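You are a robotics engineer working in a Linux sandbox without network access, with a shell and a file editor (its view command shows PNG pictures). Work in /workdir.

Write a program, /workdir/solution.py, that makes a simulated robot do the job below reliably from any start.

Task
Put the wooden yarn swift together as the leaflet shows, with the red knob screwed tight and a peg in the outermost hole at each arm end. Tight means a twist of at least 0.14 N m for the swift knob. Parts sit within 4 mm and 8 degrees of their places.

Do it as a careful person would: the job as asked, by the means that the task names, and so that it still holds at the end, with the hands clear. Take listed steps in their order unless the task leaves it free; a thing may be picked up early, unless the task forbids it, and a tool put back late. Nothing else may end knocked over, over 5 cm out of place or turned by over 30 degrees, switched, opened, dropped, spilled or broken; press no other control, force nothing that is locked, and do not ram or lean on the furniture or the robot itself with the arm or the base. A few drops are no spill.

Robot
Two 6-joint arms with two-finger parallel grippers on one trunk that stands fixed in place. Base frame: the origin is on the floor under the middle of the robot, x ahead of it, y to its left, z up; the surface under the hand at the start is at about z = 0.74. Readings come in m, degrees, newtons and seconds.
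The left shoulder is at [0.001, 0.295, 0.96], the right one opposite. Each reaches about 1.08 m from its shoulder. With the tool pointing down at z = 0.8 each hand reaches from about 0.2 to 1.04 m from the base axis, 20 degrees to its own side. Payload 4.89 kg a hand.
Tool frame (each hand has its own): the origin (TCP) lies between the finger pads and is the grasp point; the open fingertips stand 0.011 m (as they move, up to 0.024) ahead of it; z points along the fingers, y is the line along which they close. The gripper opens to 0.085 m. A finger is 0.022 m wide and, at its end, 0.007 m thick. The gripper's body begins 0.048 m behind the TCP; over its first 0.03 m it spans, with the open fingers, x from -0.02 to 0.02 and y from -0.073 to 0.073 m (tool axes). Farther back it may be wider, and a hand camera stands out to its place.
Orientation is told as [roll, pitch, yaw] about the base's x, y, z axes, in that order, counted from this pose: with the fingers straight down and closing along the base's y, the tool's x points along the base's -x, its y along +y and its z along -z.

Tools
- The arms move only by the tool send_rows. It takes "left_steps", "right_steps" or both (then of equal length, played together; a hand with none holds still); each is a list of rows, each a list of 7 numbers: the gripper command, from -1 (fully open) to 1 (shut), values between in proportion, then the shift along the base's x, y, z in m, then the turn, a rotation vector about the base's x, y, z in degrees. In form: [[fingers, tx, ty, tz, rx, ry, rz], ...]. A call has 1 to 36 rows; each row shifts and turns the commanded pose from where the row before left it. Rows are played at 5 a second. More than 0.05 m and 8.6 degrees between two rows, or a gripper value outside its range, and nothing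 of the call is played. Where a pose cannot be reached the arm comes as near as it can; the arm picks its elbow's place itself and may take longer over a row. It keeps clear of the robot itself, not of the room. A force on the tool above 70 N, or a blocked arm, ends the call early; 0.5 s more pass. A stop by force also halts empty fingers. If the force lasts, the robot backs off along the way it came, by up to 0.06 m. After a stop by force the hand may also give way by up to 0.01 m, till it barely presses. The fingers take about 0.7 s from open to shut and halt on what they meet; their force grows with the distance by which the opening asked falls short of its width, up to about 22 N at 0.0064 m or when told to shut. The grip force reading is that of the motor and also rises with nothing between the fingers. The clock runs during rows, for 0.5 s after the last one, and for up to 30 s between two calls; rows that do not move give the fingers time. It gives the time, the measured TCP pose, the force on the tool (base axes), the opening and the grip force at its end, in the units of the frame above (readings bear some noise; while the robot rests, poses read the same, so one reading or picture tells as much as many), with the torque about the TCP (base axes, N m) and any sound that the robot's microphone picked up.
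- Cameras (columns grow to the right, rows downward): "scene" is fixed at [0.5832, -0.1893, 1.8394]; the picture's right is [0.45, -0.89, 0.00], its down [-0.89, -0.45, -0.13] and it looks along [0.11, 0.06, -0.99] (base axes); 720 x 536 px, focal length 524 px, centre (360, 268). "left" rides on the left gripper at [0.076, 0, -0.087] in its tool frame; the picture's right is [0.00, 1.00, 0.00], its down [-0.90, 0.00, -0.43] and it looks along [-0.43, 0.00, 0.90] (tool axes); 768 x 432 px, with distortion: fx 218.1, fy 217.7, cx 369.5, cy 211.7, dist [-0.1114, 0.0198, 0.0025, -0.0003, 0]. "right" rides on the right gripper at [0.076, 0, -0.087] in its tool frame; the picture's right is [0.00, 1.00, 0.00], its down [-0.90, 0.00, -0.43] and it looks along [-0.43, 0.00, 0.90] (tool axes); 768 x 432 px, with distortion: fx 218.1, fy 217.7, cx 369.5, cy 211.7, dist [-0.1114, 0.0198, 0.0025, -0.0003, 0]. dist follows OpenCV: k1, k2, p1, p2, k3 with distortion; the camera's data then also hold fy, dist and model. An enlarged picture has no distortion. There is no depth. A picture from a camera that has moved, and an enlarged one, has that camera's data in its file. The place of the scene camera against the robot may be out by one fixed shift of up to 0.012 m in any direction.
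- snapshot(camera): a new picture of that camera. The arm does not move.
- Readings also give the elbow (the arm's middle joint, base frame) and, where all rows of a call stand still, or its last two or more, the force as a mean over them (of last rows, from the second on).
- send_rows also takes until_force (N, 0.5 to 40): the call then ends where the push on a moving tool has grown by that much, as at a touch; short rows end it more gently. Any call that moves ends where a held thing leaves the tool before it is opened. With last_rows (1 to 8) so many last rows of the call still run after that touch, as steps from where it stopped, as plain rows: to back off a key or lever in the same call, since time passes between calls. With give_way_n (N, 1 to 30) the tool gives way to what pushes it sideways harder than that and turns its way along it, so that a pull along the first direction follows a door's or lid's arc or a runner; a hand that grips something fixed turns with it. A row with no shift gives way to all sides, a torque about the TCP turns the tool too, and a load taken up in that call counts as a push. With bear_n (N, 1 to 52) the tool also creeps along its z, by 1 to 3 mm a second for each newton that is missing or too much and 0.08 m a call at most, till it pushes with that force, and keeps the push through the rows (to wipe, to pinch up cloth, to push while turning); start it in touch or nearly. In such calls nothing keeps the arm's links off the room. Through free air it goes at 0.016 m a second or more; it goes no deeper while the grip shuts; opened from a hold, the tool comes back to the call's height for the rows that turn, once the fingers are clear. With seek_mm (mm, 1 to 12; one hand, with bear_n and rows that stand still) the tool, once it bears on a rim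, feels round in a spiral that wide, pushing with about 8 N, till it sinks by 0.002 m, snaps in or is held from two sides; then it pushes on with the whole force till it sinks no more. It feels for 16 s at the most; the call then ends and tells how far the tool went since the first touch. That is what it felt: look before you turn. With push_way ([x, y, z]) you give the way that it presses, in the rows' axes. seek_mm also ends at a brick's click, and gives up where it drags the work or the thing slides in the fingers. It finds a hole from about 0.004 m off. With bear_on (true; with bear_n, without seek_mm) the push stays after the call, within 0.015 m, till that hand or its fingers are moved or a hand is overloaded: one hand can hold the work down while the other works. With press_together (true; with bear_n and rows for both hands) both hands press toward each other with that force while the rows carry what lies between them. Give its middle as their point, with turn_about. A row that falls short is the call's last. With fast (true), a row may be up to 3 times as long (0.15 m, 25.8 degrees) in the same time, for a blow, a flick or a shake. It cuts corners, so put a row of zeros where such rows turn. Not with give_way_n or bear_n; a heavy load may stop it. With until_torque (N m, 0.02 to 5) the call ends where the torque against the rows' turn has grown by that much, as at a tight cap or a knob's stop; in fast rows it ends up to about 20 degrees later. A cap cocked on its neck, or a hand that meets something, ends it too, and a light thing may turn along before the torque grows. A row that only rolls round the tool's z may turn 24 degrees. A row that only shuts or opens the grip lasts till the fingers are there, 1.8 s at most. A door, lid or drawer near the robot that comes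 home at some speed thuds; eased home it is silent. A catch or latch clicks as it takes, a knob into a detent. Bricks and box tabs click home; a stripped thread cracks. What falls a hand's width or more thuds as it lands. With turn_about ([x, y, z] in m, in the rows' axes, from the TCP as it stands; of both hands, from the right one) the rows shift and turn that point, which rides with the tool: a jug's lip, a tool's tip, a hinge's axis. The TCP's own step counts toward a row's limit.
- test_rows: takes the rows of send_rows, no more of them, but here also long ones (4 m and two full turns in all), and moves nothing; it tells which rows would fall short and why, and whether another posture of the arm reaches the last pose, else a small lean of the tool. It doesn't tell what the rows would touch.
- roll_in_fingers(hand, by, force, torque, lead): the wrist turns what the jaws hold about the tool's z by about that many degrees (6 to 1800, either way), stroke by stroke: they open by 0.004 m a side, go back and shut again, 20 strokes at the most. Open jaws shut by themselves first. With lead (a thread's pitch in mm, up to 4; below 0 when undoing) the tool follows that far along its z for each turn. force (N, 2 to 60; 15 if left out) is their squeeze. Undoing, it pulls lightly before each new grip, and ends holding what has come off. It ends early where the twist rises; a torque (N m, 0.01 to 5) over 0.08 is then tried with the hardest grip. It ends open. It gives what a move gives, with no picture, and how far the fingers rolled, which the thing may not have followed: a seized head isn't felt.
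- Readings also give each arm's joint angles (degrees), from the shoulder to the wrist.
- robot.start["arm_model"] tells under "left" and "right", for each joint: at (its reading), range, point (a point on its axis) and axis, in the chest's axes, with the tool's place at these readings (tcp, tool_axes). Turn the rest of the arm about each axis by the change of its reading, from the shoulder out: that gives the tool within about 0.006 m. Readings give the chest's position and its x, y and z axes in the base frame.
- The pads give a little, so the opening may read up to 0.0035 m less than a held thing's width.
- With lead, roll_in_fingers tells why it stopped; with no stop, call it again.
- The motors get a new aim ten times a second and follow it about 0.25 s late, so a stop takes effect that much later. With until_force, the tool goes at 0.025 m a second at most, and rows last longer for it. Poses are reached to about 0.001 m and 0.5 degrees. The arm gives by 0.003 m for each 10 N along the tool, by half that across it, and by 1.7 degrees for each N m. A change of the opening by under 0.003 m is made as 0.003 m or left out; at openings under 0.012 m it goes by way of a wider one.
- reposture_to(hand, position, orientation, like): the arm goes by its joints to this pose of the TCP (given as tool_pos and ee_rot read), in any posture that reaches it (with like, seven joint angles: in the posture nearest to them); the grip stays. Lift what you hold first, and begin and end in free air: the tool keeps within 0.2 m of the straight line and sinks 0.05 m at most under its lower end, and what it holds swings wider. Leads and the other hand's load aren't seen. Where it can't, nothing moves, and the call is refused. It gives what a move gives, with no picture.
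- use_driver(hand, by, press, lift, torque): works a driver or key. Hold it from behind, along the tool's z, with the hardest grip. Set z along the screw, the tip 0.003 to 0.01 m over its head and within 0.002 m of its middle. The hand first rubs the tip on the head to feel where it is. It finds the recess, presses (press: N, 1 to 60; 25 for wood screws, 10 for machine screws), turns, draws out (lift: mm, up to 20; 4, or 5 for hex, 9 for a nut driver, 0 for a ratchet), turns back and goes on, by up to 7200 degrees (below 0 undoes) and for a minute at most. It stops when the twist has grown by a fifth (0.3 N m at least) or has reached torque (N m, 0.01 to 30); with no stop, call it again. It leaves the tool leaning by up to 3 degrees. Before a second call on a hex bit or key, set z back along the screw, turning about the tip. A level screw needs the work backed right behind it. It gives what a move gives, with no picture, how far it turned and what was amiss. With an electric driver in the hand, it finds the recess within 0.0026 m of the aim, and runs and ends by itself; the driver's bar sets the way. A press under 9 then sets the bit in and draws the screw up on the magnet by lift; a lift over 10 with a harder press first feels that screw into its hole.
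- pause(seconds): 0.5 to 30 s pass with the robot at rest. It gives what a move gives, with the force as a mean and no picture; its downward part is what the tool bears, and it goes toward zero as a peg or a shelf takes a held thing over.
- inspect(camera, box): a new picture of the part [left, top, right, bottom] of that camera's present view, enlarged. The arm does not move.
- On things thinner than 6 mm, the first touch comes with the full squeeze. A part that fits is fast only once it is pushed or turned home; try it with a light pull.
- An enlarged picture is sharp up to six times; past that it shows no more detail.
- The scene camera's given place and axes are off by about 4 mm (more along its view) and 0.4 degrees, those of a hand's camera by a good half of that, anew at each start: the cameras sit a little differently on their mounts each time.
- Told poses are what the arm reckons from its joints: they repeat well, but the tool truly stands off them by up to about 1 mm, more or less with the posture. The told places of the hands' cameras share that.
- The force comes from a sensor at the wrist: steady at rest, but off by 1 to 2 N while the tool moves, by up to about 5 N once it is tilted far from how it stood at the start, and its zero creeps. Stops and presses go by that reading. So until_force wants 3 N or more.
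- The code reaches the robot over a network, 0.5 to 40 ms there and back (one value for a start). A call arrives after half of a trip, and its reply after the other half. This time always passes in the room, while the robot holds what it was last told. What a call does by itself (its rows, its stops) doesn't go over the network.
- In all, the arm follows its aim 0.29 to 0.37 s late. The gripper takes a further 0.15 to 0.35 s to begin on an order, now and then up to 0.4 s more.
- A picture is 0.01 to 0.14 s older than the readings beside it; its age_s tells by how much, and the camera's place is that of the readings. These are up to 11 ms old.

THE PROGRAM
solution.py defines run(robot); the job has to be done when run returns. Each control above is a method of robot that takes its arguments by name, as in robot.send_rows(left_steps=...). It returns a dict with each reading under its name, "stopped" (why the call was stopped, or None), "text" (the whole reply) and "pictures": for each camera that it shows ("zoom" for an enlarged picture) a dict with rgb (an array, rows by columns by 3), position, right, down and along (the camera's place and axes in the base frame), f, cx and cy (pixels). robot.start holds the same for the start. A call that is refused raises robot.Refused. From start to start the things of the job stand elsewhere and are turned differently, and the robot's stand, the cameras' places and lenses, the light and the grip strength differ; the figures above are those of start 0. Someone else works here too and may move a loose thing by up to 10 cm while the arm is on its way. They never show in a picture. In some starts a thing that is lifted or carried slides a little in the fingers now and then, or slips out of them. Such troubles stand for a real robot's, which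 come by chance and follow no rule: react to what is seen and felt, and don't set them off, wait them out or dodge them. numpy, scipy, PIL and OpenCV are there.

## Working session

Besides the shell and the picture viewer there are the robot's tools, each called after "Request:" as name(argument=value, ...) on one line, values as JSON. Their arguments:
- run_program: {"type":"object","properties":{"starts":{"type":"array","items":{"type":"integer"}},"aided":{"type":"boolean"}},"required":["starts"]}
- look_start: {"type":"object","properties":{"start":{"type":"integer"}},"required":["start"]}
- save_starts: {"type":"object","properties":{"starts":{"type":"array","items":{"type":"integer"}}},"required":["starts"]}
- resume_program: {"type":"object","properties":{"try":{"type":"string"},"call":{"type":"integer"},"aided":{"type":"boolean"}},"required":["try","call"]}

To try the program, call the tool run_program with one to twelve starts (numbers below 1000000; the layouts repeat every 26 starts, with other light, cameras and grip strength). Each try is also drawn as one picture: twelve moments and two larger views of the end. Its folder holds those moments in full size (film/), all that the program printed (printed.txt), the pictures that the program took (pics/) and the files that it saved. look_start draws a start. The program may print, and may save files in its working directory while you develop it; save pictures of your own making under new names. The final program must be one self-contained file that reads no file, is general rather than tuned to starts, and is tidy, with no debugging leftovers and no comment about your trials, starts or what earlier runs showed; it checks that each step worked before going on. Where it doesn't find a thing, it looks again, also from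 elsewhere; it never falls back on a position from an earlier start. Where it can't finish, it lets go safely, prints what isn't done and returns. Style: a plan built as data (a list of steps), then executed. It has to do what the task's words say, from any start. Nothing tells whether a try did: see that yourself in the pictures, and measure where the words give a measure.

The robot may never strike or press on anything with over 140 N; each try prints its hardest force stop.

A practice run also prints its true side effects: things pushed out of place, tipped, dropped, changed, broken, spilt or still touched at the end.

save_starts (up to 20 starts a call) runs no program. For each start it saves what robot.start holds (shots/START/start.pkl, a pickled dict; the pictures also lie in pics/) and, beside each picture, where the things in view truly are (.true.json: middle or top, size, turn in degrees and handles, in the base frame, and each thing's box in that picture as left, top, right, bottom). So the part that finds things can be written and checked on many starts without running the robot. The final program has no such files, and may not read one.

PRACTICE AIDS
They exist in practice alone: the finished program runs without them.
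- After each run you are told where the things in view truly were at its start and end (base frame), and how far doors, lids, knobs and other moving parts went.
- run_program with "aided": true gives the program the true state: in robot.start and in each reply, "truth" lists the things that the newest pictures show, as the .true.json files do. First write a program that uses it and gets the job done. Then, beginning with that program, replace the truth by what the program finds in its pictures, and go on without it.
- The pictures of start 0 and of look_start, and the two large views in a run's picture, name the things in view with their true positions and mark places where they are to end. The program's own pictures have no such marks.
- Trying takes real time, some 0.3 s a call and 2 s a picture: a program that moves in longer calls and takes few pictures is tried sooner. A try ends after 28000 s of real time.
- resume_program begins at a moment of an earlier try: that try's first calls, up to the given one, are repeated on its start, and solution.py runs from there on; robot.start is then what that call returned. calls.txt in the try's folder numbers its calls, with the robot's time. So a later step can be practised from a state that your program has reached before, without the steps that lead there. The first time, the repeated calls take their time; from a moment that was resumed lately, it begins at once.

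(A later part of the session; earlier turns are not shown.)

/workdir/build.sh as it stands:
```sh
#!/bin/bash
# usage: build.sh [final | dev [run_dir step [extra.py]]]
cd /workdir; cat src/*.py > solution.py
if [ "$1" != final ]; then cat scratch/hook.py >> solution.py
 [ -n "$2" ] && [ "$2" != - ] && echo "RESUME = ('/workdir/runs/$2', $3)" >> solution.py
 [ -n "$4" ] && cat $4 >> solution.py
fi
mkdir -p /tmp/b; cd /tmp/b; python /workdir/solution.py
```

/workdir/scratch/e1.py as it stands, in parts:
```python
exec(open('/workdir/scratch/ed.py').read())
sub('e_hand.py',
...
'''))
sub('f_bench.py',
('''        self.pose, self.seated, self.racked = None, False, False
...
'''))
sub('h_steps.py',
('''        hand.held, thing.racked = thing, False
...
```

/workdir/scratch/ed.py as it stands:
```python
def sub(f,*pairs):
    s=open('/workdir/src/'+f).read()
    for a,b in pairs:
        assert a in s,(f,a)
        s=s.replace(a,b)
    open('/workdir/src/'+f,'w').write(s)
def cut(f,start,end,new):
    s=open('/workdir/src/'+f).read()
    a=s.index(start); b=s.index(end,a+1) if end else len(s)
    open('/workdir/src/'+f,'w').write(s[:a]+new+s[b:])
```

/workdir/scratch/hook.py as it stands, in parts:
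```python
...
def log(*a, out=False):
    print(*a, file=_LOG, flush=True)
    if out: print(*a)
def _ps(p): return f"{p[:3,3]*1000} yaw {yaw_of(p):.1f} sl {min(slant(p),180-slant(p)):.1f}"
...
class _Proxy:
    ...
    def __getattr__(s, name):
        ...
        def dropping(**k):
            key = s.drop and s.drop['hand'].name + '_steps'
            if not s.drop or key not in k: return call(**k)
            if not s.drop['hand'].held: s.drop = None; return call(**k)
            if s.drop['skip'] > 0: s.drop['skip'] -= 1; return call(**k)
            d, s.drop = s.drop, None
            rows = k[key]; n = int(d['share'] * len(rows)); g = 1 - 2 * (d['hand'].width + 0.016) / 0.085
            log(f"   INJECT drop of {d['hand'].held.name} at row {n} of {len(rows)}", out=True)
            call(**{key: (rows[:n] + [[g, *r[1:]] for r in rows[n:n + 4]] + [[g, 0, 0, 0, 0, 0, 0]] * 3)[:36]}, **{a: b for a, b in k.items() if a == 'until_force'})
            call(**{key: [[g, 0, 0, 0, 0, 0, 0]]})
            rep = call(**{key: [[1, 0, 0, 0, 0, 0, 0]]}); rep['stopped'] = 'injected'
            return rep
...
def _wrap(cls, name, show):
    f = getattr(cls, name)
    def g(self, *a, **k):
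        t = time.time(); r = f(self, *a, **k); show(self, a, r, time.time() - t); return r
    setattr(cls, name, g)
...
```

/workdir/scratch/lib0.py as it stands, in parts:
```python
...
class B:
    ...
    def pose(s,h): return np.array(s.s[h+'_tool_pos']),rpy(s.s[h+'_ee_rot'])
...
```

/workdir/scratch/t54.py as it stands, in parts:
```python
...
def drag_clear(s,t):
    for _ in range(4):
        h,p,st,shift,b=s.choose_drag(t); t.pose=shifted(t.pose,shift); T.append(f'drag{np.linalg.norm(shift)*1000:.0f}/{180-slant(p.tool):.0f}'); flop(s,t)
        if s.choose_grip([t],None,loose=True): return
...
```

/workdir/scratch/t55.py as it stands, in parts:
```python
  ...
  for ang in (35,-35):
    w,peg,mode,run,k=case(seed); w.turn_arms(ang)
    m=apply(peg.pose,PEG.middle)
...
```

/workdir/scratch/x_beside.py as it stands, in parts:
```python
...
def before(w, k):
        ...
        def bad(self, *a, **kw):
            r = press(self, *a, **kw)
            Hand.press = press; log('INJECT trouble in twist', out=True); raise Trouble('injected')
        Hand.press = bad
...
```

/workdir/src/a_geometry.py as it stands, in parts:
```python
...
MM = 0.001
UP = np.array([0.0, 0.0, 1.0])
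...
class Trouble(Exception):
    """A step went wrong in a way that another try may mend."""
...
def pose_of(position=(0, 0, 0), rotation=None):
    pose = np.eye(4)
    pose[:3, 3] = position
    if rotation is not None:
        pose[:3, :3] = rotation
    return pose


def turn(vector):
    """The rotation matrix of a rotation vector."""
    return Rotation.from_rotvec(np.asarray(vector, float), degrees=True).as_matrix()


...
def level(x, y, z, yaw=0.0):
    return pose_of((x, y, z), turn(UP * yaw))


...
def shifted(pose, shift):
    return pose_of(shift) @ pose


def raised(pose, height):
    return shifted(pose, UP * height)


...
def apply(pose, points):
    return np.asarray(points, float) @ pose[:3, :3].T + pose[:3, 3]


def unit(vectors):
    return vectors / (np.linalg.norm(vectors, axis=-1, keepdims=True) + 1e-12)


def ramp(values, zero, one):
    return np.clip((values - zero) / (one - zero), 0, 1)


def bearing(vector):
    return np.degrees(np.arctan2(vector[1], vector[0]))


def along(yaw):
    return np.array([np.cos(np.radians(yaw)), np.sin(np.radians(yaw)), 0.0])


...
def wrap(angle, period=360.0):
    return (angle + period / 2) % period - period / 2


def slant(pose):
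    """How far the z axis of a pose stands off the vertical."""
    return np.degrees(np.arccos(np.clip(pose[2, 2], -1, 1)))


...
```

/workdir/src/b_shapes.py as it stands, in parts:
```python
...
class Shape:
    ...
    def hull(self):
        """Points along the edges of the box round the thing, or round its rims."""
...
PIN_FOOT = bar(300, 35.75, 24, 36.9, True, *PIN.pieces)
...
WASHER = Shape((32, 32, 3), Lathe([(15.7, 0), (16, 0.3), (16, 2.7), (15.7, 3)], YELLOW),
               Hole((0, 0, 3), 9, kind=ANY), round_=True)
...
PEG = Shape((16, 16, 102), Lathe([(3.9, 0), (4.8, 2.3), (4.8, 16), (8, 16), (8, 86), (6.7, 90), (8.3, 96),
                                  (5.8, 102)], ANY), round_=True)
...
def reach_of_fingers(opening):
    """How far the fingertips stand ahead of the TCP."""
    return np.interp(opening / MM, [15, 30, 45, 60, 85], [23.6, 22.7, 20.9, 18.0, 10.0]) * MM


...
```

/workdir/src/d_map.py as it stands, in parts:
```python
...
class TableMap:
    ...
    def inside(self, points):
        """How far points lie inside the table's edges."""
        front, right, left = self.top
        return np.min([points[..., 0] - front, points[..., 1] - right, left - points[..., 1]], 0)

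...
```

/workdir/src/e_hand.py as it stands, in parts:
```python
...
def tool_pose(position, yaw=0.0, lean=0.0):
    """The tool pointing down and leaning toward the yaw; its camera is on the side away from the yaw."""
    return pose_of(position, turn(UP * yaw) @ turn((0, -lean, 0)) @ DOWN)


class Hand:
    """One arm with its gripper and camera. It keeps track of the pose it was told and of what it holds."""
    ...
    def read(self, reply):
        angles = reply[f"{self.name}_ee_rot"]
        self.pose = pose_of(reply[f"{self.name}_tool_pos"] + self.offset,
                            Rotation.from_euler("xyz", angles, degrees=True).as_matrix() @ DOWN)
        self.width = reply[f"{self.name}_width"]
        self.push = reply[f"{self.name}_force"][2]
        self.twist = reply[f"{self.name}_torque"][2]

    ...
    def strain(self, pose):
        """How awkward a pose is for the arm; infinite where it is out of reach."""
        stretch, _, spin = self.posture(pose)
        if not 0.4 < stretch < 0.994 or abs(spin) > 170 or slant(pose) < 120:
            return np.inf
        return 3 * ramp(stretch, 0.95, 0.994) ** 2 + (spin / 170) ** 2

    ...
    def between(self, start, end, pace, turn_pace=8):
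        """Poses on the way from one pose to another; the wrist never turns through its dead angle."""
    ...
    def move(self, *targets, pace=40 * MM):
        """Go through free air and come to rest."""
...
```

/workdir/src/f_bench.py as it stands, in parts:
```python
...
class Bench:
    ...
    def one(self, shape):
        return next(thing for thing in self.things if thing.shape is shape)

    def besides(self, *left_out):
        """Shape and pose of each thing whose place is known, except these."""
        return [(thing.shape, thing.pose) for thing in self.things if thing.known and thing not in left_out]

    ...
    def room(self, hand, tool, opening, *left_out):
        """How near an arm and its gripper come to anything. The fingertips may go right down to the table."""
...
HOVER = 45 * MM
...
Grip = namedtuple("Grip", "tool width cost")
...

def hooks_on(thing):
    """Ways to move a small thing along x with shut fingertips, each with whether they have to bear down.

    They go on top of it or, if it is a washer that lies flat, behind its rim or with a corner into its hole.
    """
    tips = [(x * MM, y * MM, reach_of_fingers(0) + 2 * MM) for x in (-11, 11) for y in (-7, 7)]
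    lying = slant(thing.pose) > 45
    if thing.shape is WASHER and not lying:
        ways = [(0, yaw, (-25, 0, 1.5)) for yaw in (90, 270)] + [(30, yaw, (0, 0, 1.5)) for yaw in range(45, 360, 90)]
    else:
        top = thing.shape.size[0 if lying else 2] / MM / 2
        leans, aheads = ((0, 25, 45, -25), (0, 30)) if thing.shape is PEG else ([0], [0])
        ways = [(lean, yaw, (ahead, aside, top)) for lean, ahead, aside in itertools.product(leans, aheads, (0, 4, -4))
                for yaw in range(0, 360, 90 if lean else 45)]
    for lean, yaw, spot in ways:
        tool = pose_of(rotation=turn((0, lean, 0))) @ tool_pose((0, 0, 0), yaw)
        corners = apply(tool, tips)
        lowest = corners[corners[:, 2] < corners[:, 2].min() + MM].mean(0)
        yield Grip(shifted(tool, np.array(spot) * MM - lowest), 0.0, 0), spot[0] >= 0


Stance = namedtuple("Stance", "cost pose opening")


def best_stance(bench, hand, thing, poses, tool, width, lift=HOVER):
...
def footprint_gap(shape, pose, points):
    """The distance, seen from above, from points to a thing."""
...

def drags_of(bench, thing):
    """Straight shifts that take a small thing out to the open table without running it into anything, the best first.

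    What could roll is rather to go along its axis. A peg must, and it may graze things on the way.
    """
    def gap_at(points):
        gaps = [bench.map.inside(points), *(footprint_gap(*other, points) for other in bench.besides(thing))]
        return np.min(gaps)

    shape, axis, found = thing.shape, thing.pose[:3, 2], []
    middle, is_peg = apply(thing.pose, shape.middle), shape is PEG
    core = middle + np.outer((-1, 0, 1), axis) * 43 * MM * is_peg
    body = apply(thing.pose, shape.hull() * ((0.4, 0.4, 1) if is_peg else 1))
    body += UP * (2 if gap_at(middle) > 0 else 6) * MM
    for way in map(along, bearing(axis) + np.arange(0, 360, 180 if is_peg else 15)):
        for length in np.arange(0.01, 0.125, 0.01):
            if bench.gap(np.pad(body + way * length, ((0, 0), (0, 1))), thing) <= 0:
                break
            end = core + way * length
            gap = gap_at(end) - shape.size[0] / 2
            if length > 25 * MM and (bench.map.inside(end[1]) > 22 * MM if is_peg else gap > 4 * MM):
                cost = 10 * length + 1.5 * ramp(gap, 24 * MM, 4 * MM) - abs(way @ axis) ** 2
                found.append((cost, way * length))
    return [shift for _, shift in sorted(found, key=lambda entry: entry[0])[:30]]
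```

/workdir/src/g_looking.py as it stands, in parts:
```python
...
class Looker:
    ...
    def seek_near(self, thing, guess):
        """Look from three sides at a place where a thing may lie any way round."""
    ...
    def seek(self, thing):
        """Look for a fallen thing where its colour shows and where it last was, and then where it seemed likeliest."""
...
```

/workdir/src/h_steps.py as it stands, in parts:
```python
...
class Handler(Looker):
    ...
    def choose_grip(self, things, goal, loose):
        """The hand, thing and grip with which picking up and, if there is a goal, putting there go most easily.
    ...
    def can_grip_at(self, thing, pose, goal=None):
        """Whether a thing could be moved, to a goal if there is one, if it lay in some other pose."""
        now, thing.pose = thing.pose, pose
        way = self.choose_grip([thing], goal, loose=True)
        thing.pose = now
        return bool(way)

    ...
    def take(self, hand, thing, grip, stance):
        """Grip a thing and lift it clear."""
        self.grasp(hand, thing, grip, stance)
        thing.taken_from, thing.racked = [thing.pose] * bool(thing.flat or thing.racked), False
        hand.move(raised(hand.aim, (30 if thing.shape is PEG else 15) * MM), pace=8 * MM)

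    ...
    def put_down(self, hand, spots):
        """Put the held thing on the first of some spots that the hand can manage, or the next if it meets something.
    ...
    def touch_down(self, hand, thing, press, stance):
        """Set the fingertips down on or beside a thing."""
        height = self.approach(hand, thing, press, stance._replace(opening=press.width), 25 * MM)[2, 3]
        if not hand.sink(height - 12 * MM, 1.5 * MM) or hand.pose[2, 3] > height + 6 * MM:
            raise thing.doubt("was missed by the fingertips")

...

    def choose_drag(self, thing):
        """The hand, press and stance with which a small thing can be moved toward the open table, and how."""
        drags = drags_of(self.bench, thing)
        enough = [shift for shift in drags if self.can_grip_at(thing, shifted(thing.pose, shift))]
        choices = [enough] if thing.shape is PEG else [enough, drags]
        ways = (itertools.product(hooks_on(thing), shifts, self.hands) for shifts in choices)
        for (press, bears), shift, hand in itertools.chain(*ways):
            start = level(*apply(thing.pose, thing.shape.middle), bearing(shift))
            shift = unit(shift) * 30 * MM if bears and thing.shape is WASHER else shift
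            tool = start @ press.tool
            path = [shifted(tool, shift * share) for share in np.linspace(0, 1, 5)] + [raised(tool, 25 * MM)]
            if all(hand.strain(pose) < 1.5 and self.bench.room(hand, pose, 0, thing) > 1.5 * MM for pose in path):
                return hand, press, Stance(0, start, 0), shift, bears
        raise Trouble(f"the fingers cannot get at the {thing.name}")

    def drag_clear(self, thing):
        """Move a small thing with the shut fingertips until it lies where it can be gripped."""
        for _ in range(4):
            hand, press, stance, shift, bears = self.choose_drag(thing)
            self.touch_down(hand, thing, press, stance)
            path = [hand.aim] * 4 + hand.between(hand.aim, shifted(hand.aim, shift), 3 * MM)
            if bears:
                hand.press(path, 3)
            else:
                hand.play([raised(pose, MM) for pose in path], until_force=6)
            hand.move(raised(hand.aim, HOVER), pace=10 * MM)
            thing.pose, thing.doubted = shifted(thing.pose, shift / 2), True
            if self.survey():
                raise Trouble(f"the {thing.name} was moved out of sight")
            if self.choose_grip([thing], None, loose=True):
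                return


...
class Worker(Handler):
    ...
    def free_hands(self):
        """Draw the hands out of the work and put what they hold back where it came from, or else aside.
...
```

```bash
cd /workdir; head -3 runs/078_start107/calls.txt | cut -c1-200; sed -n 276,283p runs/078_start107/calls.txt | cut -c1-160; wc -l runs/078_start107/calls.txt; sed -n 40,100p runs/078_start107/log.txt | cut -c1-220; cat scratch/x_drag.py
```

```text
1 3.7 s send_rows
2 7.2 s send_rows
3 9.7 s send_rows
276 760.0 s send_rows
277 760.0 s inspect
278 762.6 s send_rows
279 762.6 s inspect
280 772.8 s send_rows
281 772.8 s inspect
282 774.9 s send_rows
283 777.8 s send_rows
1552 runs/078_start107/calls.txt
#272 inspect right [96, 98, 366, 334]
   SEEK7 PEG guess [774.2 -71.6] -> [ 751.3 -162.1  725.4] yaw 0.0 sl 0.0 tilt 0 score 0.00 3s
#273 t753.4 send r 22r d[-219.1 -766.6  136.6]  -> [ 498.5 -678.9 1051.5] [0.1, 0.0, 0.0] w85.1 F[-0.5, 0.0, -0.7] T[0.01, -0.06, 0.01]   e102.0
#274 t757.5 send l 17r d[  68.6 -532.3 -136.5]  -> [567.5 -12.4 914.2] [-0.2, 0.2, -15.9] w85.1 F[0.2, 1.4, 0.9] T[-0.22, 0.02, 0.0]   e88.2
#275 inspect left [371, 104, 632, 333]
#276 t760.0 send l 9r d[141.1 110.2  67.7]  -> [708.5  97.4 981.9] [-0.2, 0.2, -15.9] w85.1 F[-0.6, -0.2, 0.9] T[0.02, -0.1, 0.0]   e70.6
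#277 inspect left [253, 0, 495, 248]
#278 t762.6 send l 9r d[-62.2 167.7 -68.1]  -> [646.5 264.8 913.6] [-0.2, 0.1, -15.9] w85.1 F[0.0, 0.5, 0.9] T[-0.1, 0.0, 0.01]   e99.2
#279 inspect left [138, 110, 363, 339]
   SEEK8 PEG guess [655.  112.5] -> [621.2  75.7 748.3] yaw 46.5 sl 89.8 tilt 90 score 1.00 5s
== 14 put in the first peg (call 279, t 762.6, real 99)
   GRIP 0.4s ('left', 'peg', 'cost', 3.2, np.float64(0.1), 'open', 30, '[678.2 135.8 766.4] yaw -133.5 sl 35.0')
#280 t772.8 send l 16r d[  30.7 -129.8 -101.7]  -> [677.9 135.3 811.4] [-0.3, 35.1, 46.2] w46.5 F[-1.1, -0.7, 0.6] T[0.09, -0.18, 0.07]   e77.1
#281 inspect left [303, 152, 431, 302]
   fit9 GROUP #281 [657.2 112.8 748.2] yaw 46.4 sl 0.0 d[-0.5  0.1  0.1] score 0.94 body:0.94
#282 t774.9 send l 6r d[ 1.2  0.6 -9.2]  -> [679.  136.2 802.5] [-0.2, 35.1, 46.2] w30.4 F[-0.5, -1.6, 0.6] T[0.17, -0.1, -0.02]   e77.1
#283 t777.8 send l 11r d[  0.    0.  -35.3] {'until_force': 5} -> [679.4 136.2 767.3] [-0.2, 35.1, 46.2] w30.4 F[-0.7, -1.1, 0.7] T[0.12, -0.13, 0.04]   e77.8
#284 t779.0 send l 1r d[0. 0. 0.]  -> [679.4 136.2 767.3] [-0.2, 35.1, 46.2] w15.8 F[-0.5, -1.1, 0.9] T[0.11, -0.13, 0.04]   e77.8
#285 t780.9 send l 6r d[ 0.  0. 30.]  -> [679.3 136.3 797.8] [-0.2, 35.1, 46.2] w15.8 F[-1.0, -1.6, 0.0] T[0.12, -0.14, 0.01]   e77.2
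#286 t789.9 send l 32r d[ 241.9 -268.1  127.4]  -> [ 920.9 -131.4  924.9] [0.0, -55.1, -20.4] w15.8 F[0.7, 2.0, 0.6] T[-0.11, 0.14, -0.25]   e42.5
#287 inspect left [302, 89, 430, 260]
   fit10 PEG #287 [ 940.9 -139.2  841.8] yaw -20.3 sl 0.7 d[ 1.7 -1.1 -0.1] score 0.89 body:0.89
   fit11 PEG #287 [ 940.7 -139.3  841.9] yaw -20.3 sl 0.0 d[-0.2 -0.1  0.1] score 0.78 body:0.78
   HOLD [56.3 -0.6 63.9] [-0.  55.2 -0. ]
#288 inspect left [261, 15, 442, 149]
   fit12 GROUP #288 [ 938.3 -135.7  788.8] yaw -0.1 sl 0.0 d[ 0.1  0.5 -0.2] score 0.98 end:1.00 side:1.00 sockets:0.94
#289 t791.5 send l 3r d[-1.5  4.  -0.2]  -> [ 919.4 -127.8  925.1] [0.0, -55.1, -20.4] w15.8 F[1.1, 1.5, 0.3] T[-0.08, 0.12, -0.22]   e43.8
#290 t793.4 send l 6r d[  0.2  -0.3 -30.7]  -> [ 919.4 -127.5  894. ] [0.0, -55.1, -20.4] w15.8 F[1.0, 1.6, 0.4] T[-0.08, 0.11, -0.23]   e43.9
#291 t795.3 send l 6r d[ 0.2 -0.6  0.4]  -> [ 920.1 -128.8  894.3] [0.0, -55.1, -20.4] w15.8 F[0.8, 1.6, 0.2] T[-0.09, 0.09, -0.2]   e43.5
#292 t797.2 send l 6r d[-0.3  0.5  0.1]  -> [ 919.2 -128.1  894.2] [0.0, -55.1, -20.4] w15.8 F[1.5, 1.0, 1.3] T[0.01, 0.27, -0.18]   e43.9
#293 t799.1 send l 6r d[ 0.2 -0.   0.1]  -> [ 918.9 -128.3  894.9] [0.0, -55.1, -20.4] w15.8 F[1.1, 2.0, -0.2] T[-0.14, 0.06, -0.27]   e43.9
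#294 t803.1 send l 28r d[  0.    0.  -33.5] {'until_force': 3} -> [ 919.9 -128.2  876.9] [0.1, -55.2, -20.4] w15.8 F[1.8, 1.6, 2.1] T[-0.07, 0.12, -0.22] stopped in row 17 (left hand): the force on the tool changed by as
#295 t805.5 send l 9r d[4.4 0.  0.9] {'bear_n': 5.8, 'push_way': [0, 0, -1]} -> [ 923.3 -128.9  873.6] [-1.6, -52.7, -19.0] w15.8 F[1.7, 1.5, 4.9] T[-0.1, 0.02, -0.2]   e41.6
#296 t813.4 send l 36r d[ 0.  0. -0.] {'bear_n': 5.8, 'push_way': [0, 0, -1]} -> [ 923.8 -128.4  864.7] [-1.4, -52.5, -19.7] w15.8 F[2.5, 1.4, 5.4] T[-0.09, 0.01, -0.22]   e41.5
#297 t821.3 send l 36r d[0. 0. 0.] {'bear_n': 5.8, 'push_way': [0, 0, -1]} -> [ 924.1 -127.8  861.1] [-1.4, -52.6, -19.6] w15.8 F[2.5, 1.8, 5.8] T[-0.17, -0.03, -0.26]   e41.4
#298 t829.2 send l 36r d[ 0.  0. -0.] {'bear_n': 5.8, 'push_way': [0, 0, -1]} -> [ 924.3 -127.8  860.6] [-1.9, -52.6, -19.1] w15.5 F[3.1, 1.8, 6.2] T[-0.1, 0.01, -0.25]   e41.4
   TWIST True left -14.8
#299 t831.3 send l 7r d[-4.6 -0.4 13.3]  -> [ 919.7 -128.1  871.7] [-0.2, -54.7, -19.9] w15.5 F[1.8, 1.8, -0.3] T[-0.16, -0.05, -0.27]   e43.3
#300 t832.6 send l 3r d[-0.2 -0.1  2.7]  -> [ 919.3 -128.8  874. ] [-0.4, -55.2, -19.7] w15.5 F[1.1, 1.9, -0.4] T[-0.13, 0.15, -0.3]   e43.5
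#301 t833.9 send l 1r d[0. 0. 0.]  -> [ 919.3 -128.8  874. ] [-0.4, -55.2, -19.7] w30.4 F[1.6, 1.9, 0.0] T[-0.12, 0.12, -0.3]   e43.5
#302 t836.0 send l 7r d[ 0.  0. 45.]  -> [ 919.2 -128.7  919.3] [-0.4, -55.2, -19.7] w30.4 F[0.9, 2.0, 0.3] T[-0.12, 0.07, -0.28]   e43.7
#303 inspect left [262, 26, 443, 155]
   fit13 GROUP #303 [ 937.3 -136.1  788.7] yaw -0.2 sl 0.0 d[ 0.1 -0.4 -0.3] score 0.95 end:1.00 side:0.96 sockets:0.88
   fit14 PEG #303 [ 937.3 -136.1  790.6] yaw -0.2 sl 0.7 d[-0.  -0.  -0.1] score 0.98 body:0.98
   fit15 PEG #303 [ 937.2 -136.1  790.6] yaw -0.2 sl 0.7 d[-0.  -0.  -5.1] score 1.00 body:1.00
   fit16 PEG #303 [ 937.3 -136.1  791.1] yaw -0.2 sl 0.7 d[ 0.  -0.  -9.6] score 0.86 body:0.86
   GRIP 1.4s ('right', 'peg', 'cost', 1.5, np.float64(0.1), 'open', 30, '[ 816.8 -486.6  820. ] yaw 139.9 sl 18.0')
#304 t842.8 send l 22r d[-419.5  648.2  131.4]  -> [ 499.5  519.3 1050.3] [-0.1, -0.4, 0.0] w30.4 F[0.3, 1.0, 0.9] T[-0.17, 0.03, 0.01]   e110.4
#305 t847.0 send r 14r d[ 316.8  193.4 -185. ]  -> [ 815.8 -485.1  866.4] [0.0, -17.9, -39.9] w46.5 F[-1.2, 0.3, -0.6] T[-0.05, -0.18, 0.02]   e85.6
#306 inspect right [308, 119, 436, 281]
   fit17 PEG #306 [ 816.8 -485.2  746.8] yaw 9.9 sl 0.0 d[-0.8  0.2  0.8] score 0.99 body:0.99
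#307 t848.9 send r 6r d[  1.   -0.1 -10.1]  -> [ 816.8 -485.6  856.9] [0.0, -17.9, -39.9] w30.4 F[-0.6, 0.2, -0.6] T[-0.02, -0.1, 0.0]   e85.7
#308 t851.8 send r 11r d[  0.    0.  -35.6] {'until_force': 5} -> [ 817.2 -485.6  821.1] [0.0, -17.9, -39.9] w30.4 F[-0.6, 0.1, -0.8] T[-0.02, -0.12, 0.02]   e86.7
#309 t853.3 send r 1r d[0. 0. 0.]  -> [ 817.2 -485.6  821.1] [0.0, -17.9, -39.9] w15.5 F[-0.6, 0.3, -0.3] T[-0.03, -0.1, 0.02]   e86.7
#310 t855.2 send r 6r d[ 0.  0. 30.]  -> [ 816.7 -485.6  851.2] [0.0, -17.9, -39.9] w15.5 F[-0.9, 0.3, -0.7] T[-0.04, -0.14, 0.0]   e85.9
#311 t865.2 send r 36r d[-98.7 400.9  96. ]  -> [717.8 -86.4 947.3] [6.2, 4.8, 142.2] w15.5 F[0.3, -0.7, -0.6] T[0.09, 0.04, -0.02]   e66.9
#312 t867.2 send r 7r d[ -6.   24.3 -63.5]  -> [711.7 -62.  883.7] [7.3, 3.0, 153.2] w15.5 F[-0.3, -0.4, -0.7] T[0.04, -0.04, -0.01]   e69.3
#313 t868.9 send r 24r d[  0.   0. -70.] {'until_force': 3} -> [711.8 -61.7 874.2] [7.3, 3.1, 153.2] w15.5 F[0.2, -0.2, 0.9] T[0.0, -0.04, 0.02] stopped in row 6 (right hand): the force on the tool changed by as much as 
#314 t870.2 send r 1r d[0. 0. 0.]  -> [711.8 -61.7 874.2] [7.3, 3.1, 153.2] w45.2 F[-0.1, 0.0, -0.4] T[0.0, -0.01, 0.01]   e69.8
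#315 t872.3 send r 7r d[ 0.  0. 45.]  -> [711.7 -62.2 919.2] [7.3, 3.1, 153.2] w45.2 F[-0.4, -0.6, -1.0] T[0.05, -0.04, -0.01]   e67.0
STAGED 15 180 -1 [731.5 -79.8 748. ] yaw -225.5 sl 90.0
PLAN = PLAN[:2]
def extra(w):
    b = w.bench; hand = w.hands[0]
    th = max((b.one(s) for s in (CROSS_FOOT, SPACER)), key=lambda t: overreach(hand, t.pose[:3, 3], 0))
    for mode in ('pitch', 'roll'):
        top = apply(th.pose, UP * th.shape.height); yaw = bearing(top - hand.base)
        hand.opening = (60 * MM if not th.shape.round else 14 * MM) if mode == 'pitch' else 0.0
        tool = tool_pose((0, 0, 0), yaw, 45) @ level(0, 0, 0, 168 if mode == 'pitch' else 90)
        if not np.isfinite(hand.strain(shifted(tool, top - along(yaw) * 0.05))): tool = tool_pose((0, 0, 0), yaw, 45) @ level(0, 0, 0, -168)
        tips = apply(tool, gripper_hull(hand.opening)[:30, :3]); low = tips[tips[:, 2] < tips[:, 2].min() + 3 * MM].mean(0); low[2] = tips[:, 2].min()
        tool = shifted(tool, top - low - along(yaw) * 6 * MM)
        log(mode, th.name, _ps(th.pose), hand.posture(tool), b.room(tool, hand.opening, th), out=True)
        w.travel(hand, hand.drawn_in(raised(tool, 30 * MM))); w.look_at(hand, th); log('before', _ps(th.pose), out=True)
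        hand.move(hand.drawn_in(raised(tool, 12 * MM))); hand.feel(raised(tool, -12 * MM), 1.5 * MM, 4)
        hand.play([raised(hand.aim, -2 * MM)] * 3)
        for k in range(3):
            hand.play(hand.between(hand.aim, shifted(hand.aim, along(yaw) * -10 * MM), 4 * MM))
        th.pose = shifted(th.pose, along(yaw) * -30 * MM)
        hand.move(raised(hand.aim, 40 * MM)); log(w.look_at(hand, th, 35 * MM), 'after', _ps(th.pose), out=True)
```

```bash
cd /workdir; cat > scratch/x_shove.py <<'E'
_S = {}
def see(w, peg, label, m0, a0):
    fit = w.seek_near(peg, peg.pose); peg.pose = fit.pose; d = apply(peg.pose, PEG.middle) - m0
    log(f'   RESULT {label}: along {d @ along(a0)*1000:.1f} across {d @ along(a0+90)*1000:.1f} turned {wrap(bearing(peg.pose[:3,2])-a0,180):.1f} score {fit.score:.2f}', out=True)
def shove(w, peg, rel, length, yaw, lean=0, ahead=0, force=3, pace=3):
    m0, a0 = apply(peg.pose, PEG.middle), bearing(peg.pose[:3, 2])
    tips = [(x * MM, y * MM, reach_of_fingers(0) + 2 * MM) for x in (-11, 11) for y in (-7, 7)]
    best = (np.inf,)
    for hand, yw in itertools.product(w.hands, (yaw, yaw + 180)):
        tool = pose_of(rotation=turn((0, lean, 0))) @ tool_pose((0, 0, 0), yw); c = apply(tool, tips); low = c[c[:, 2] < c[:, 2].min() + MM].mean(0)
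        press = Grip(shifted(tool, np.array((ahead, 0, 8)) * MM - low), 0.0, 0); start = level(*m0, a0 + rel)
        cost = hand.strain(start @ press.tool) + 100 * (w.bench.room(hand, start @ press.tool, 0, peg) < MM)
        if cost < best[0]: best = (cost, hand, press, start)
    if best[0] > 50: log('no way', rel, length, yaw, out=True); return
    _, hand, press, start = best; shift = along(a0 + rel) * length * MM
    w.touch_down(hand, peg, press, Stance(0, start, 0)); z0 = hand.pose[2, 3]
    hand.press([hand.aim] * 4 + hand.between(hand.aim, shifted(hand.aim, shift), pace * MM) + [shifted(hand.aim, shift)] * 2, force)
    log(f'   sank {(z0-hand.pose[2,3])*1000:.1f}')
    hand.move(raised(hand.aim, HOVER), pace=10 * MM)
    see(w, peg, f'rel {rel} len {length} yaw {yaw} lean {lean} ahead {ahead}', m0, a0)
def beside(w, peg):
    foot = w.bench.one(PIN_FOOT).pose
    for out, (yaw, side) in itertools.product((75, 85), itertools.product((90, 0, 180, 270), (1, -1))):
        spot = foot @ level(0, 0, 0, yaw) @ pose_of((out * MM, side * 29.5 * MM, 8 * MM), turn((0, 90, 0)))
        way = w.choose_grip([peg], spot, loose=True)
        if way:
            w.take(*way); w.put_down(way[0], [spot]); log('LAID', out, yaw, side, _ps(peg.pose), out=True); return side
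def before(w, k):
    if k == 14 and not _S:
        _S[k] = 1
        peg = next(t for t in w.bench.things if t.shape is PEG and not t.racked and not t.seated)
        for f in (lambda: shove(w, peg, 0, 50, 90), lambda: shove(w, peg, 180, 50, 0), lambda: shove(w, peg, 0, 40, 90, 25, 30),
                  lambda: shove(w, peg, -90, 14, 0, pace=1.5), lambda: shove(w, peg, 90, 28, 0, ahead=-7, pace=1.5), lambda: _S.update(side=beside(w, peg)),
                  lambda: shove(w, peg, 180, 25, 90, ahead=-30), lambda: shove(w, peg, 0, 25, 90, ahead=30),
                  lambda: shove(w, peg, 90 * _S['side'], 14, 0, ahead=2, pace=1.5)):
            try: f()
            except Exception as t:
                log('trouble', repr(t), out=True); w.free_hands(); peg.doubted = not w.seek(peg)
        press = Hand.press
        def bad(self, *a, **kw):
            r = press(self, *a, **kw)
            Hand.press = press; log('INJECT trouble in twist', out=True); raise Trouble('injected')
        Hand.press = bad
    if k == 15: return 'stop'
_wrap(Handler, 'choose_drag', lambda s, a, r, t: log('   DRAG', r[0].name, (r[3] * 1000).round(), 'lean', round(180 - slant(r[1].tool)), _ps(a[0].pose), out=True))
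_wrap(Worker, 'turn_arms', lambda s, a, r, t: log('   TURN', a[0], r, out=True))
E
./build.sh dev 078_start107 14 scratch/x_shove.py
```

```text
(no output)
```

Request:
resume_program(try="078_start107", call=279)

```text
start 107: the program ran to its end; ended at 1231 s after 179 calls; force stops 0; side effects: none; picture: runs/079_start107/film.png
truly, at the start (base frame, m): 
truly, at the end (base frame, m): swift foot with axle middle [0.749, -0.134, 0.781], turned -45.0 degrees; swift cross foot middle [0.749, -0.134, 0.752], turned 45.0 degrees; swift hub middle [0.749, -0.134, 0.775], turned -147.0 degrees; swift arm middle [0.748, -0.134, 0.798], turned 180.0 degrees; swift arm middle [0.749, -0.134, 0.798], turned 90.0 degrees; yarn peg middle [0.938, -0.136, 0.843], turned -176.0 degrees; yarn peg middle [0.817, -0.484, 0.797], turned -80.0 degrees; yarn peg middle [0.825, -0.533, 0.797], turned -80.0 degrees; yarn peg middle [0.834, -0.582, 0.797], turned -80.0 degrees; brass washer middle [0.749, -0.134, 0.808], turned -75.0 degrees; swift knob middle [0.749, -0.134, 0.824], turned 7.0 degrees
   SEEK2 PEG guess [657.3 113.3] -> [648.  101.8 748.3] yaw 46.3 sl 89.8 tilt 90 score 0.98 8s
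   RESULT rel 0 len 50 yaw 90 lean 0 ahead 0: along 37.4 across -1.6 turned -0.1 score 0.98
   SEEK4 PEG guess [686.3 138.6] -> [642.2  96.  748.4] yaw 45.8 sl 89.8 tilt 90 score 0.99 8s
   RESULT rel 180 len 50 yaw 0 lean 0 ahead 0: along -8.2 across -0.4 turned -0.6 score 0.99
   SEEK6 PEG guess [678.3 132.5] -> [667.8 119.6 748.6] yaw 45.8 sl 89.7 tilt 90 score 0.99 8s
   RESULT rel 0 len 40 yaw 90 lean 25 ahead 30: along 34.8 across -1.8 turned 0.0 score 0.99
   SEEK8 PEG guess [704.4 157.3] -> [678.  110.  748.6] yaw 45.8 sl 89.7 tilt 90 score 1.00 8s
   RESULT rel -90 len 14 yaw 0 lean 0 ahead 0: along 0.2 across -14.1 turned -0.0 score 1.00
   SEEK10 PEG guess [714.3 146.8] -> [665.8 120.7 748.6] yaw 45.8 sl 89.7 tilt 90 score 0.99 8s
   RESULT rel 90 len 28 yaw 0 lean 0 ahead -7: along -0.9 across 16.3 turned 0.0 score 0.99
LAID 75 180 1 [ 676.9 -105.7  748.3] yaw -225.9 sl 90.0
no way 180 25 90
no way 0 25 90
   SEEK21 PEG guess [643.6 -69.2] -> [ 673.2 -111.6  749.2] yaw -225.6 sl 89.3 tilt 91 score 0.98 9s
   RESULT rel 90 len 14 yaw 0 lean 0 ahead 2: along -1.6 across 6.9 turned 0.2 score 0.98
Trouble: the peg hangs badly in the fingers
== RECOVER call 383 t 1045.2
   SEEK34 PEG guess [ 910.5 -398.9] -> [ 909.6 -399.4  749. ] yaw -269.9 sl 89.4 tilt 91 score 0.99 8s
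INJECT trouble in twist
Trouble: injected
== RECOVER call 421 t 1137.8
   SEEK44 PEG guess [ 940.3 -136.5] -> [ 938.6 -137.7  802.4] yaw -0.0 sl 0.0 tilt 0 score 0.94 8s
== end 19 (call 453, t 1221.0, real 489)
```

```bash
cd /workdir; python - <<'E'
exec(open('/workdir/scratch/ed.py').read())
cut('f_bench.py','def hooks_on(thing):','Stance = namedtuple','''def hooks_on(thing):
    """Ways to set shut fingertips on a small thing so as to move it, each with whether they have to bear down.

    They go across the top of a peg that lies along x. Other things are to move along x; the fingertips go on top of
    them or, if it is a washer that lies flat, behind its rim or with a corner into its hole.
    """
    tips = [(x * MM, y * MM, reach_of_fingers(0) + 2 * MM) for x in (-11, 11) for y in (-7, 7)]
    lying = slant(thing.pose) > 45
    top = thing.shape.size[0 if lying else 2] / MM / 2
    if thing.shape is PEG:
        ways = [(lean, yaw, (at, aside, top + at * thing.pose[2, 2])) for lean, at, aside, yaw
                in itertools.product((0, 25, -25, 45, -45), (0, 28, -28), (0, 4, -4), (90, 270))]
    elif thing.shape is WASHER and not lying:
        ways = [(0, yaw, (-25, 0, 1.5)) for yaw in (90, 270)] + [(30, yaw, (0, 0, 1.5)) for yaw in range(45, 360, 90)]
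    else:
        ways = [(0, yaw, (0, aside, top)) for aside in (0, 4, -4) for yaw in range(0, 360, 45)]
    for lean, yaw, spot in ways:
        tool = pose_of(rotation=turn((0, lean, 0))) @ tool_pose((0, 0, 0), yaw)
        corners = apply(tool, tips)
        lowest = corners[corners[:, 2] < corners[:, 2].min() + MM].mean(0)
        yield Grip(shifted(tool, np.array(spot) * MM - lowest), 0.0, 0), spot[0] != -25


''')
cut('f_bench.py','def drags_of(bench, thing):',None,'''def drags_of(bench, thing):
    """Straight shifts that take a small thing out to the open table without running it into anything, the best first.

    A peg goes along its axis or rolls square to it, and may graze things. The rest are rather not to be rolled.
    """
    def gap_at(points):
        gaps = [bench.map.inside(points), *(footprint_gap(*other, points) for other in bench.besides(thing))]
        return np.min(gaps)

    shape, axis, found = thing.shape, thing.pose[:3, 2], []
    middle, is_peg = apply(thing.pose, shape.middle), shape is PEG
    body = apply(thing.pose, shape.hull() * ((0.4, 0.4, 1) if is_peg else 1))
    body += UP * (2 if gap_at(middle) > 0 else 6) * MM
    for way in map(along, bearing(axis) + np.arange(0, 360, 90 if is_peg else 15)):
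        for length in np.arange(0.01, 0.125, 0.01):
            if bench.gap(np.pad(body + way * length, ((0, 0), (0, 1))), thing) <= 0:
                break
            end, lengthwise = middle + way * length, (way @ axis) ** 2
            gap = gap_at(end) - shape.size[0] / 2
            cost = 10 * length + 1.5 * ramp(gap, 24 * MM, 4 * MM)
            if is_peg and bench.map.inside(end) > 35 * MM:
                found.append((cost + 20 * length * (1 - lengthwise), way * length))
            elif not is_peg and length > 25 * MM and gap > 4 * MM:
                found.append((cost - lengthwise, way * length))
    return [shift for _, shift in sorted(found, key=lambda entry: entry[0])[:30]]
''')
cut('h_steps.py','    def choose_drag(self, thing):','    def drag_clear','''    def choose_drag(self, thing):
        """The hand, press and stance with which a small thing can be moved toward the open table, and how.

        What rolls or tips under the fingertips is moved by a short stroke at a time.
        """
        shape, axis, drags = thing.shape, thing.pose[:3, 2], drags_of(self.bench, thing)
        enough = [shift for shift in drags if self.can_grip_at(thing, shifted(thing.pose, shift))]
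        choices = [enough] if shape is PEG else [enough, drags]
        ways = (itertools.product(hooks_on(thing), shifts, self.hands) for shifts in choices)
        for (press, bears), shift, hand in itertools.chain(*ways):
            start = level(*apply(thing.pose, shape.middle), bearing(axis if shape is PEG else shift))
            if bears and thing.tumbled and (shape is WASHER or abs(unit(shift) @ axis) < 0.5):
                shift = unit(shift) * (30 if shape is WASHER else 16) * MM
            tool = start @ press.tool
            path = [shifted(tool, shift * share) for share in np.linspace(0, 1, 5)] + [raised(tool, 25 * MM)]
            if all(hand.strain(pose) < 1.5 and self.bench.room(hand, pose, 0, thing) > 1.5 * MM for pose in path):
                return hand, press, Stance(0, start, 0), shift, bears
        raise Trouble(f"the fingers cannot get at the {thing.name}")

''')
sub('h_steps.py',("hand.between(hand.aim, shifted(hand.aim, shift), 3 * MM)\n            if bears:","hand.between(hand.aim, shifted(hand.aim, shift), 2 * MM)\n            if bears:"))
E
grep -n "def unit" -A4 src/a_geometry.py; sed -i "s/t.pose=shifted(t.pose,shift); T.append(f'drag/t.pose=shifted(t.pose,shift*(.55 if np.linalg.norm(shift)<.017 else .75)); T.append(f'drag/" scratch/t54.py; ./build.sh dev; cd /tmp/b; export OMP_NUM_THREADS=1 OPENBLAS_NUM_THREADS=1; (timeout 570 python /workdir/scratch/t54.py - 13 30 137 2 102 101 122 125 6 > p0.txt 2>&1 & timeout 570 python /workdir/scratch/t54.py - 141 123 160 130 134 156 172 185 178 183 > p1.txt 2>&1; wait); cat p0.txt p1.txt
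```

```text
75:def unit(vectors):
76-    return vectors / (np.linalg.norm(vectors, axis=-1, keepdims=True) + 1e-12)
77-
78-
79-def ramp(values, zero, one):
ok   13 077_start107 17 foot [-49. -68.   8.] -59 turn35 drag16/0 drag16/0 lay 16s
ok   30 /060_start64 14 foot [-84. -31.   8.] 0 turn35 drag16/0 drag16/0 lay 22s
FAIL 137 /060_start71 17 foot [-31. -86.   8.] -95 turn-35 !noget turn35 !noget turn-35 !noget 21s
ok   2 077_start105 15 free [-56. -77.   8.] 82 turn35 drag16/0 drag16/0 drag16/0 lay 24s
ok   102 /060_start70 14 foot [ 30. 125.   8.] -83 turn-25 drag16/25 lay 17s
ok   101 /060_start68 17 rack [213.   3.   8.] 67 drag50/0 lay 7s
ok   122 077_start105 17 prop [66. 51. 22.] 58 turn25 drag30/0 drag16/0 drag10/0 lay 20s
ok   125 /060_start70 17 foot [ 65. 130.   8.] -139 turn-25 drag10/25 lay 11s
FAIL 6 /060_start70 16 free [157. 159.   8.] -24 turn35 !noget !noget !noget 3s
ok   141 /060_start69 16 prop [-57.  41.  22.] 14 turn35 drag16/0 drag16/0 drag16/0 lay 51s
ok   123 /060_start63 16 foot [30. 72.  8.] -86 turn35 !noget turn-35 drag16/0 drag16/0 drag16/0 lay 40s
ok   160 /060_start64 16 foot [-73. -34.   8.] 170 turn35 drag16/0 drag16/0 lay 22s
ok   130 077_start100 15 free [131.  33.   8.] 175 turn25 drag50/0 lay 18s
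ok   134 077_start103 17 free [-74.  75.   8.] -73 turn-35 drag10/0 lay 17s
ok   156 077_start110 14 free [-81. -69.   8.] -168 turn-35 drag16/0 lay 18s
ok   172 /060_start68 14 prop [ 54. -52.  22.] 139 turn35 drag20/0 drag20/0 lay 26s
ok   185 /060_start67 14 foot [-87. -41.   8.] 174 turn35 drag16/0 lay 18s
FAIL 178 /060_start72 17 free [145. 152.   8.] 145 turn35 !noget !noget !noget 5s
ok   183 077_start110 17 free [-115. -217.    8.] -134 drag16/45 drag16/45 drag16/45 drag10/45 lay 26s
```

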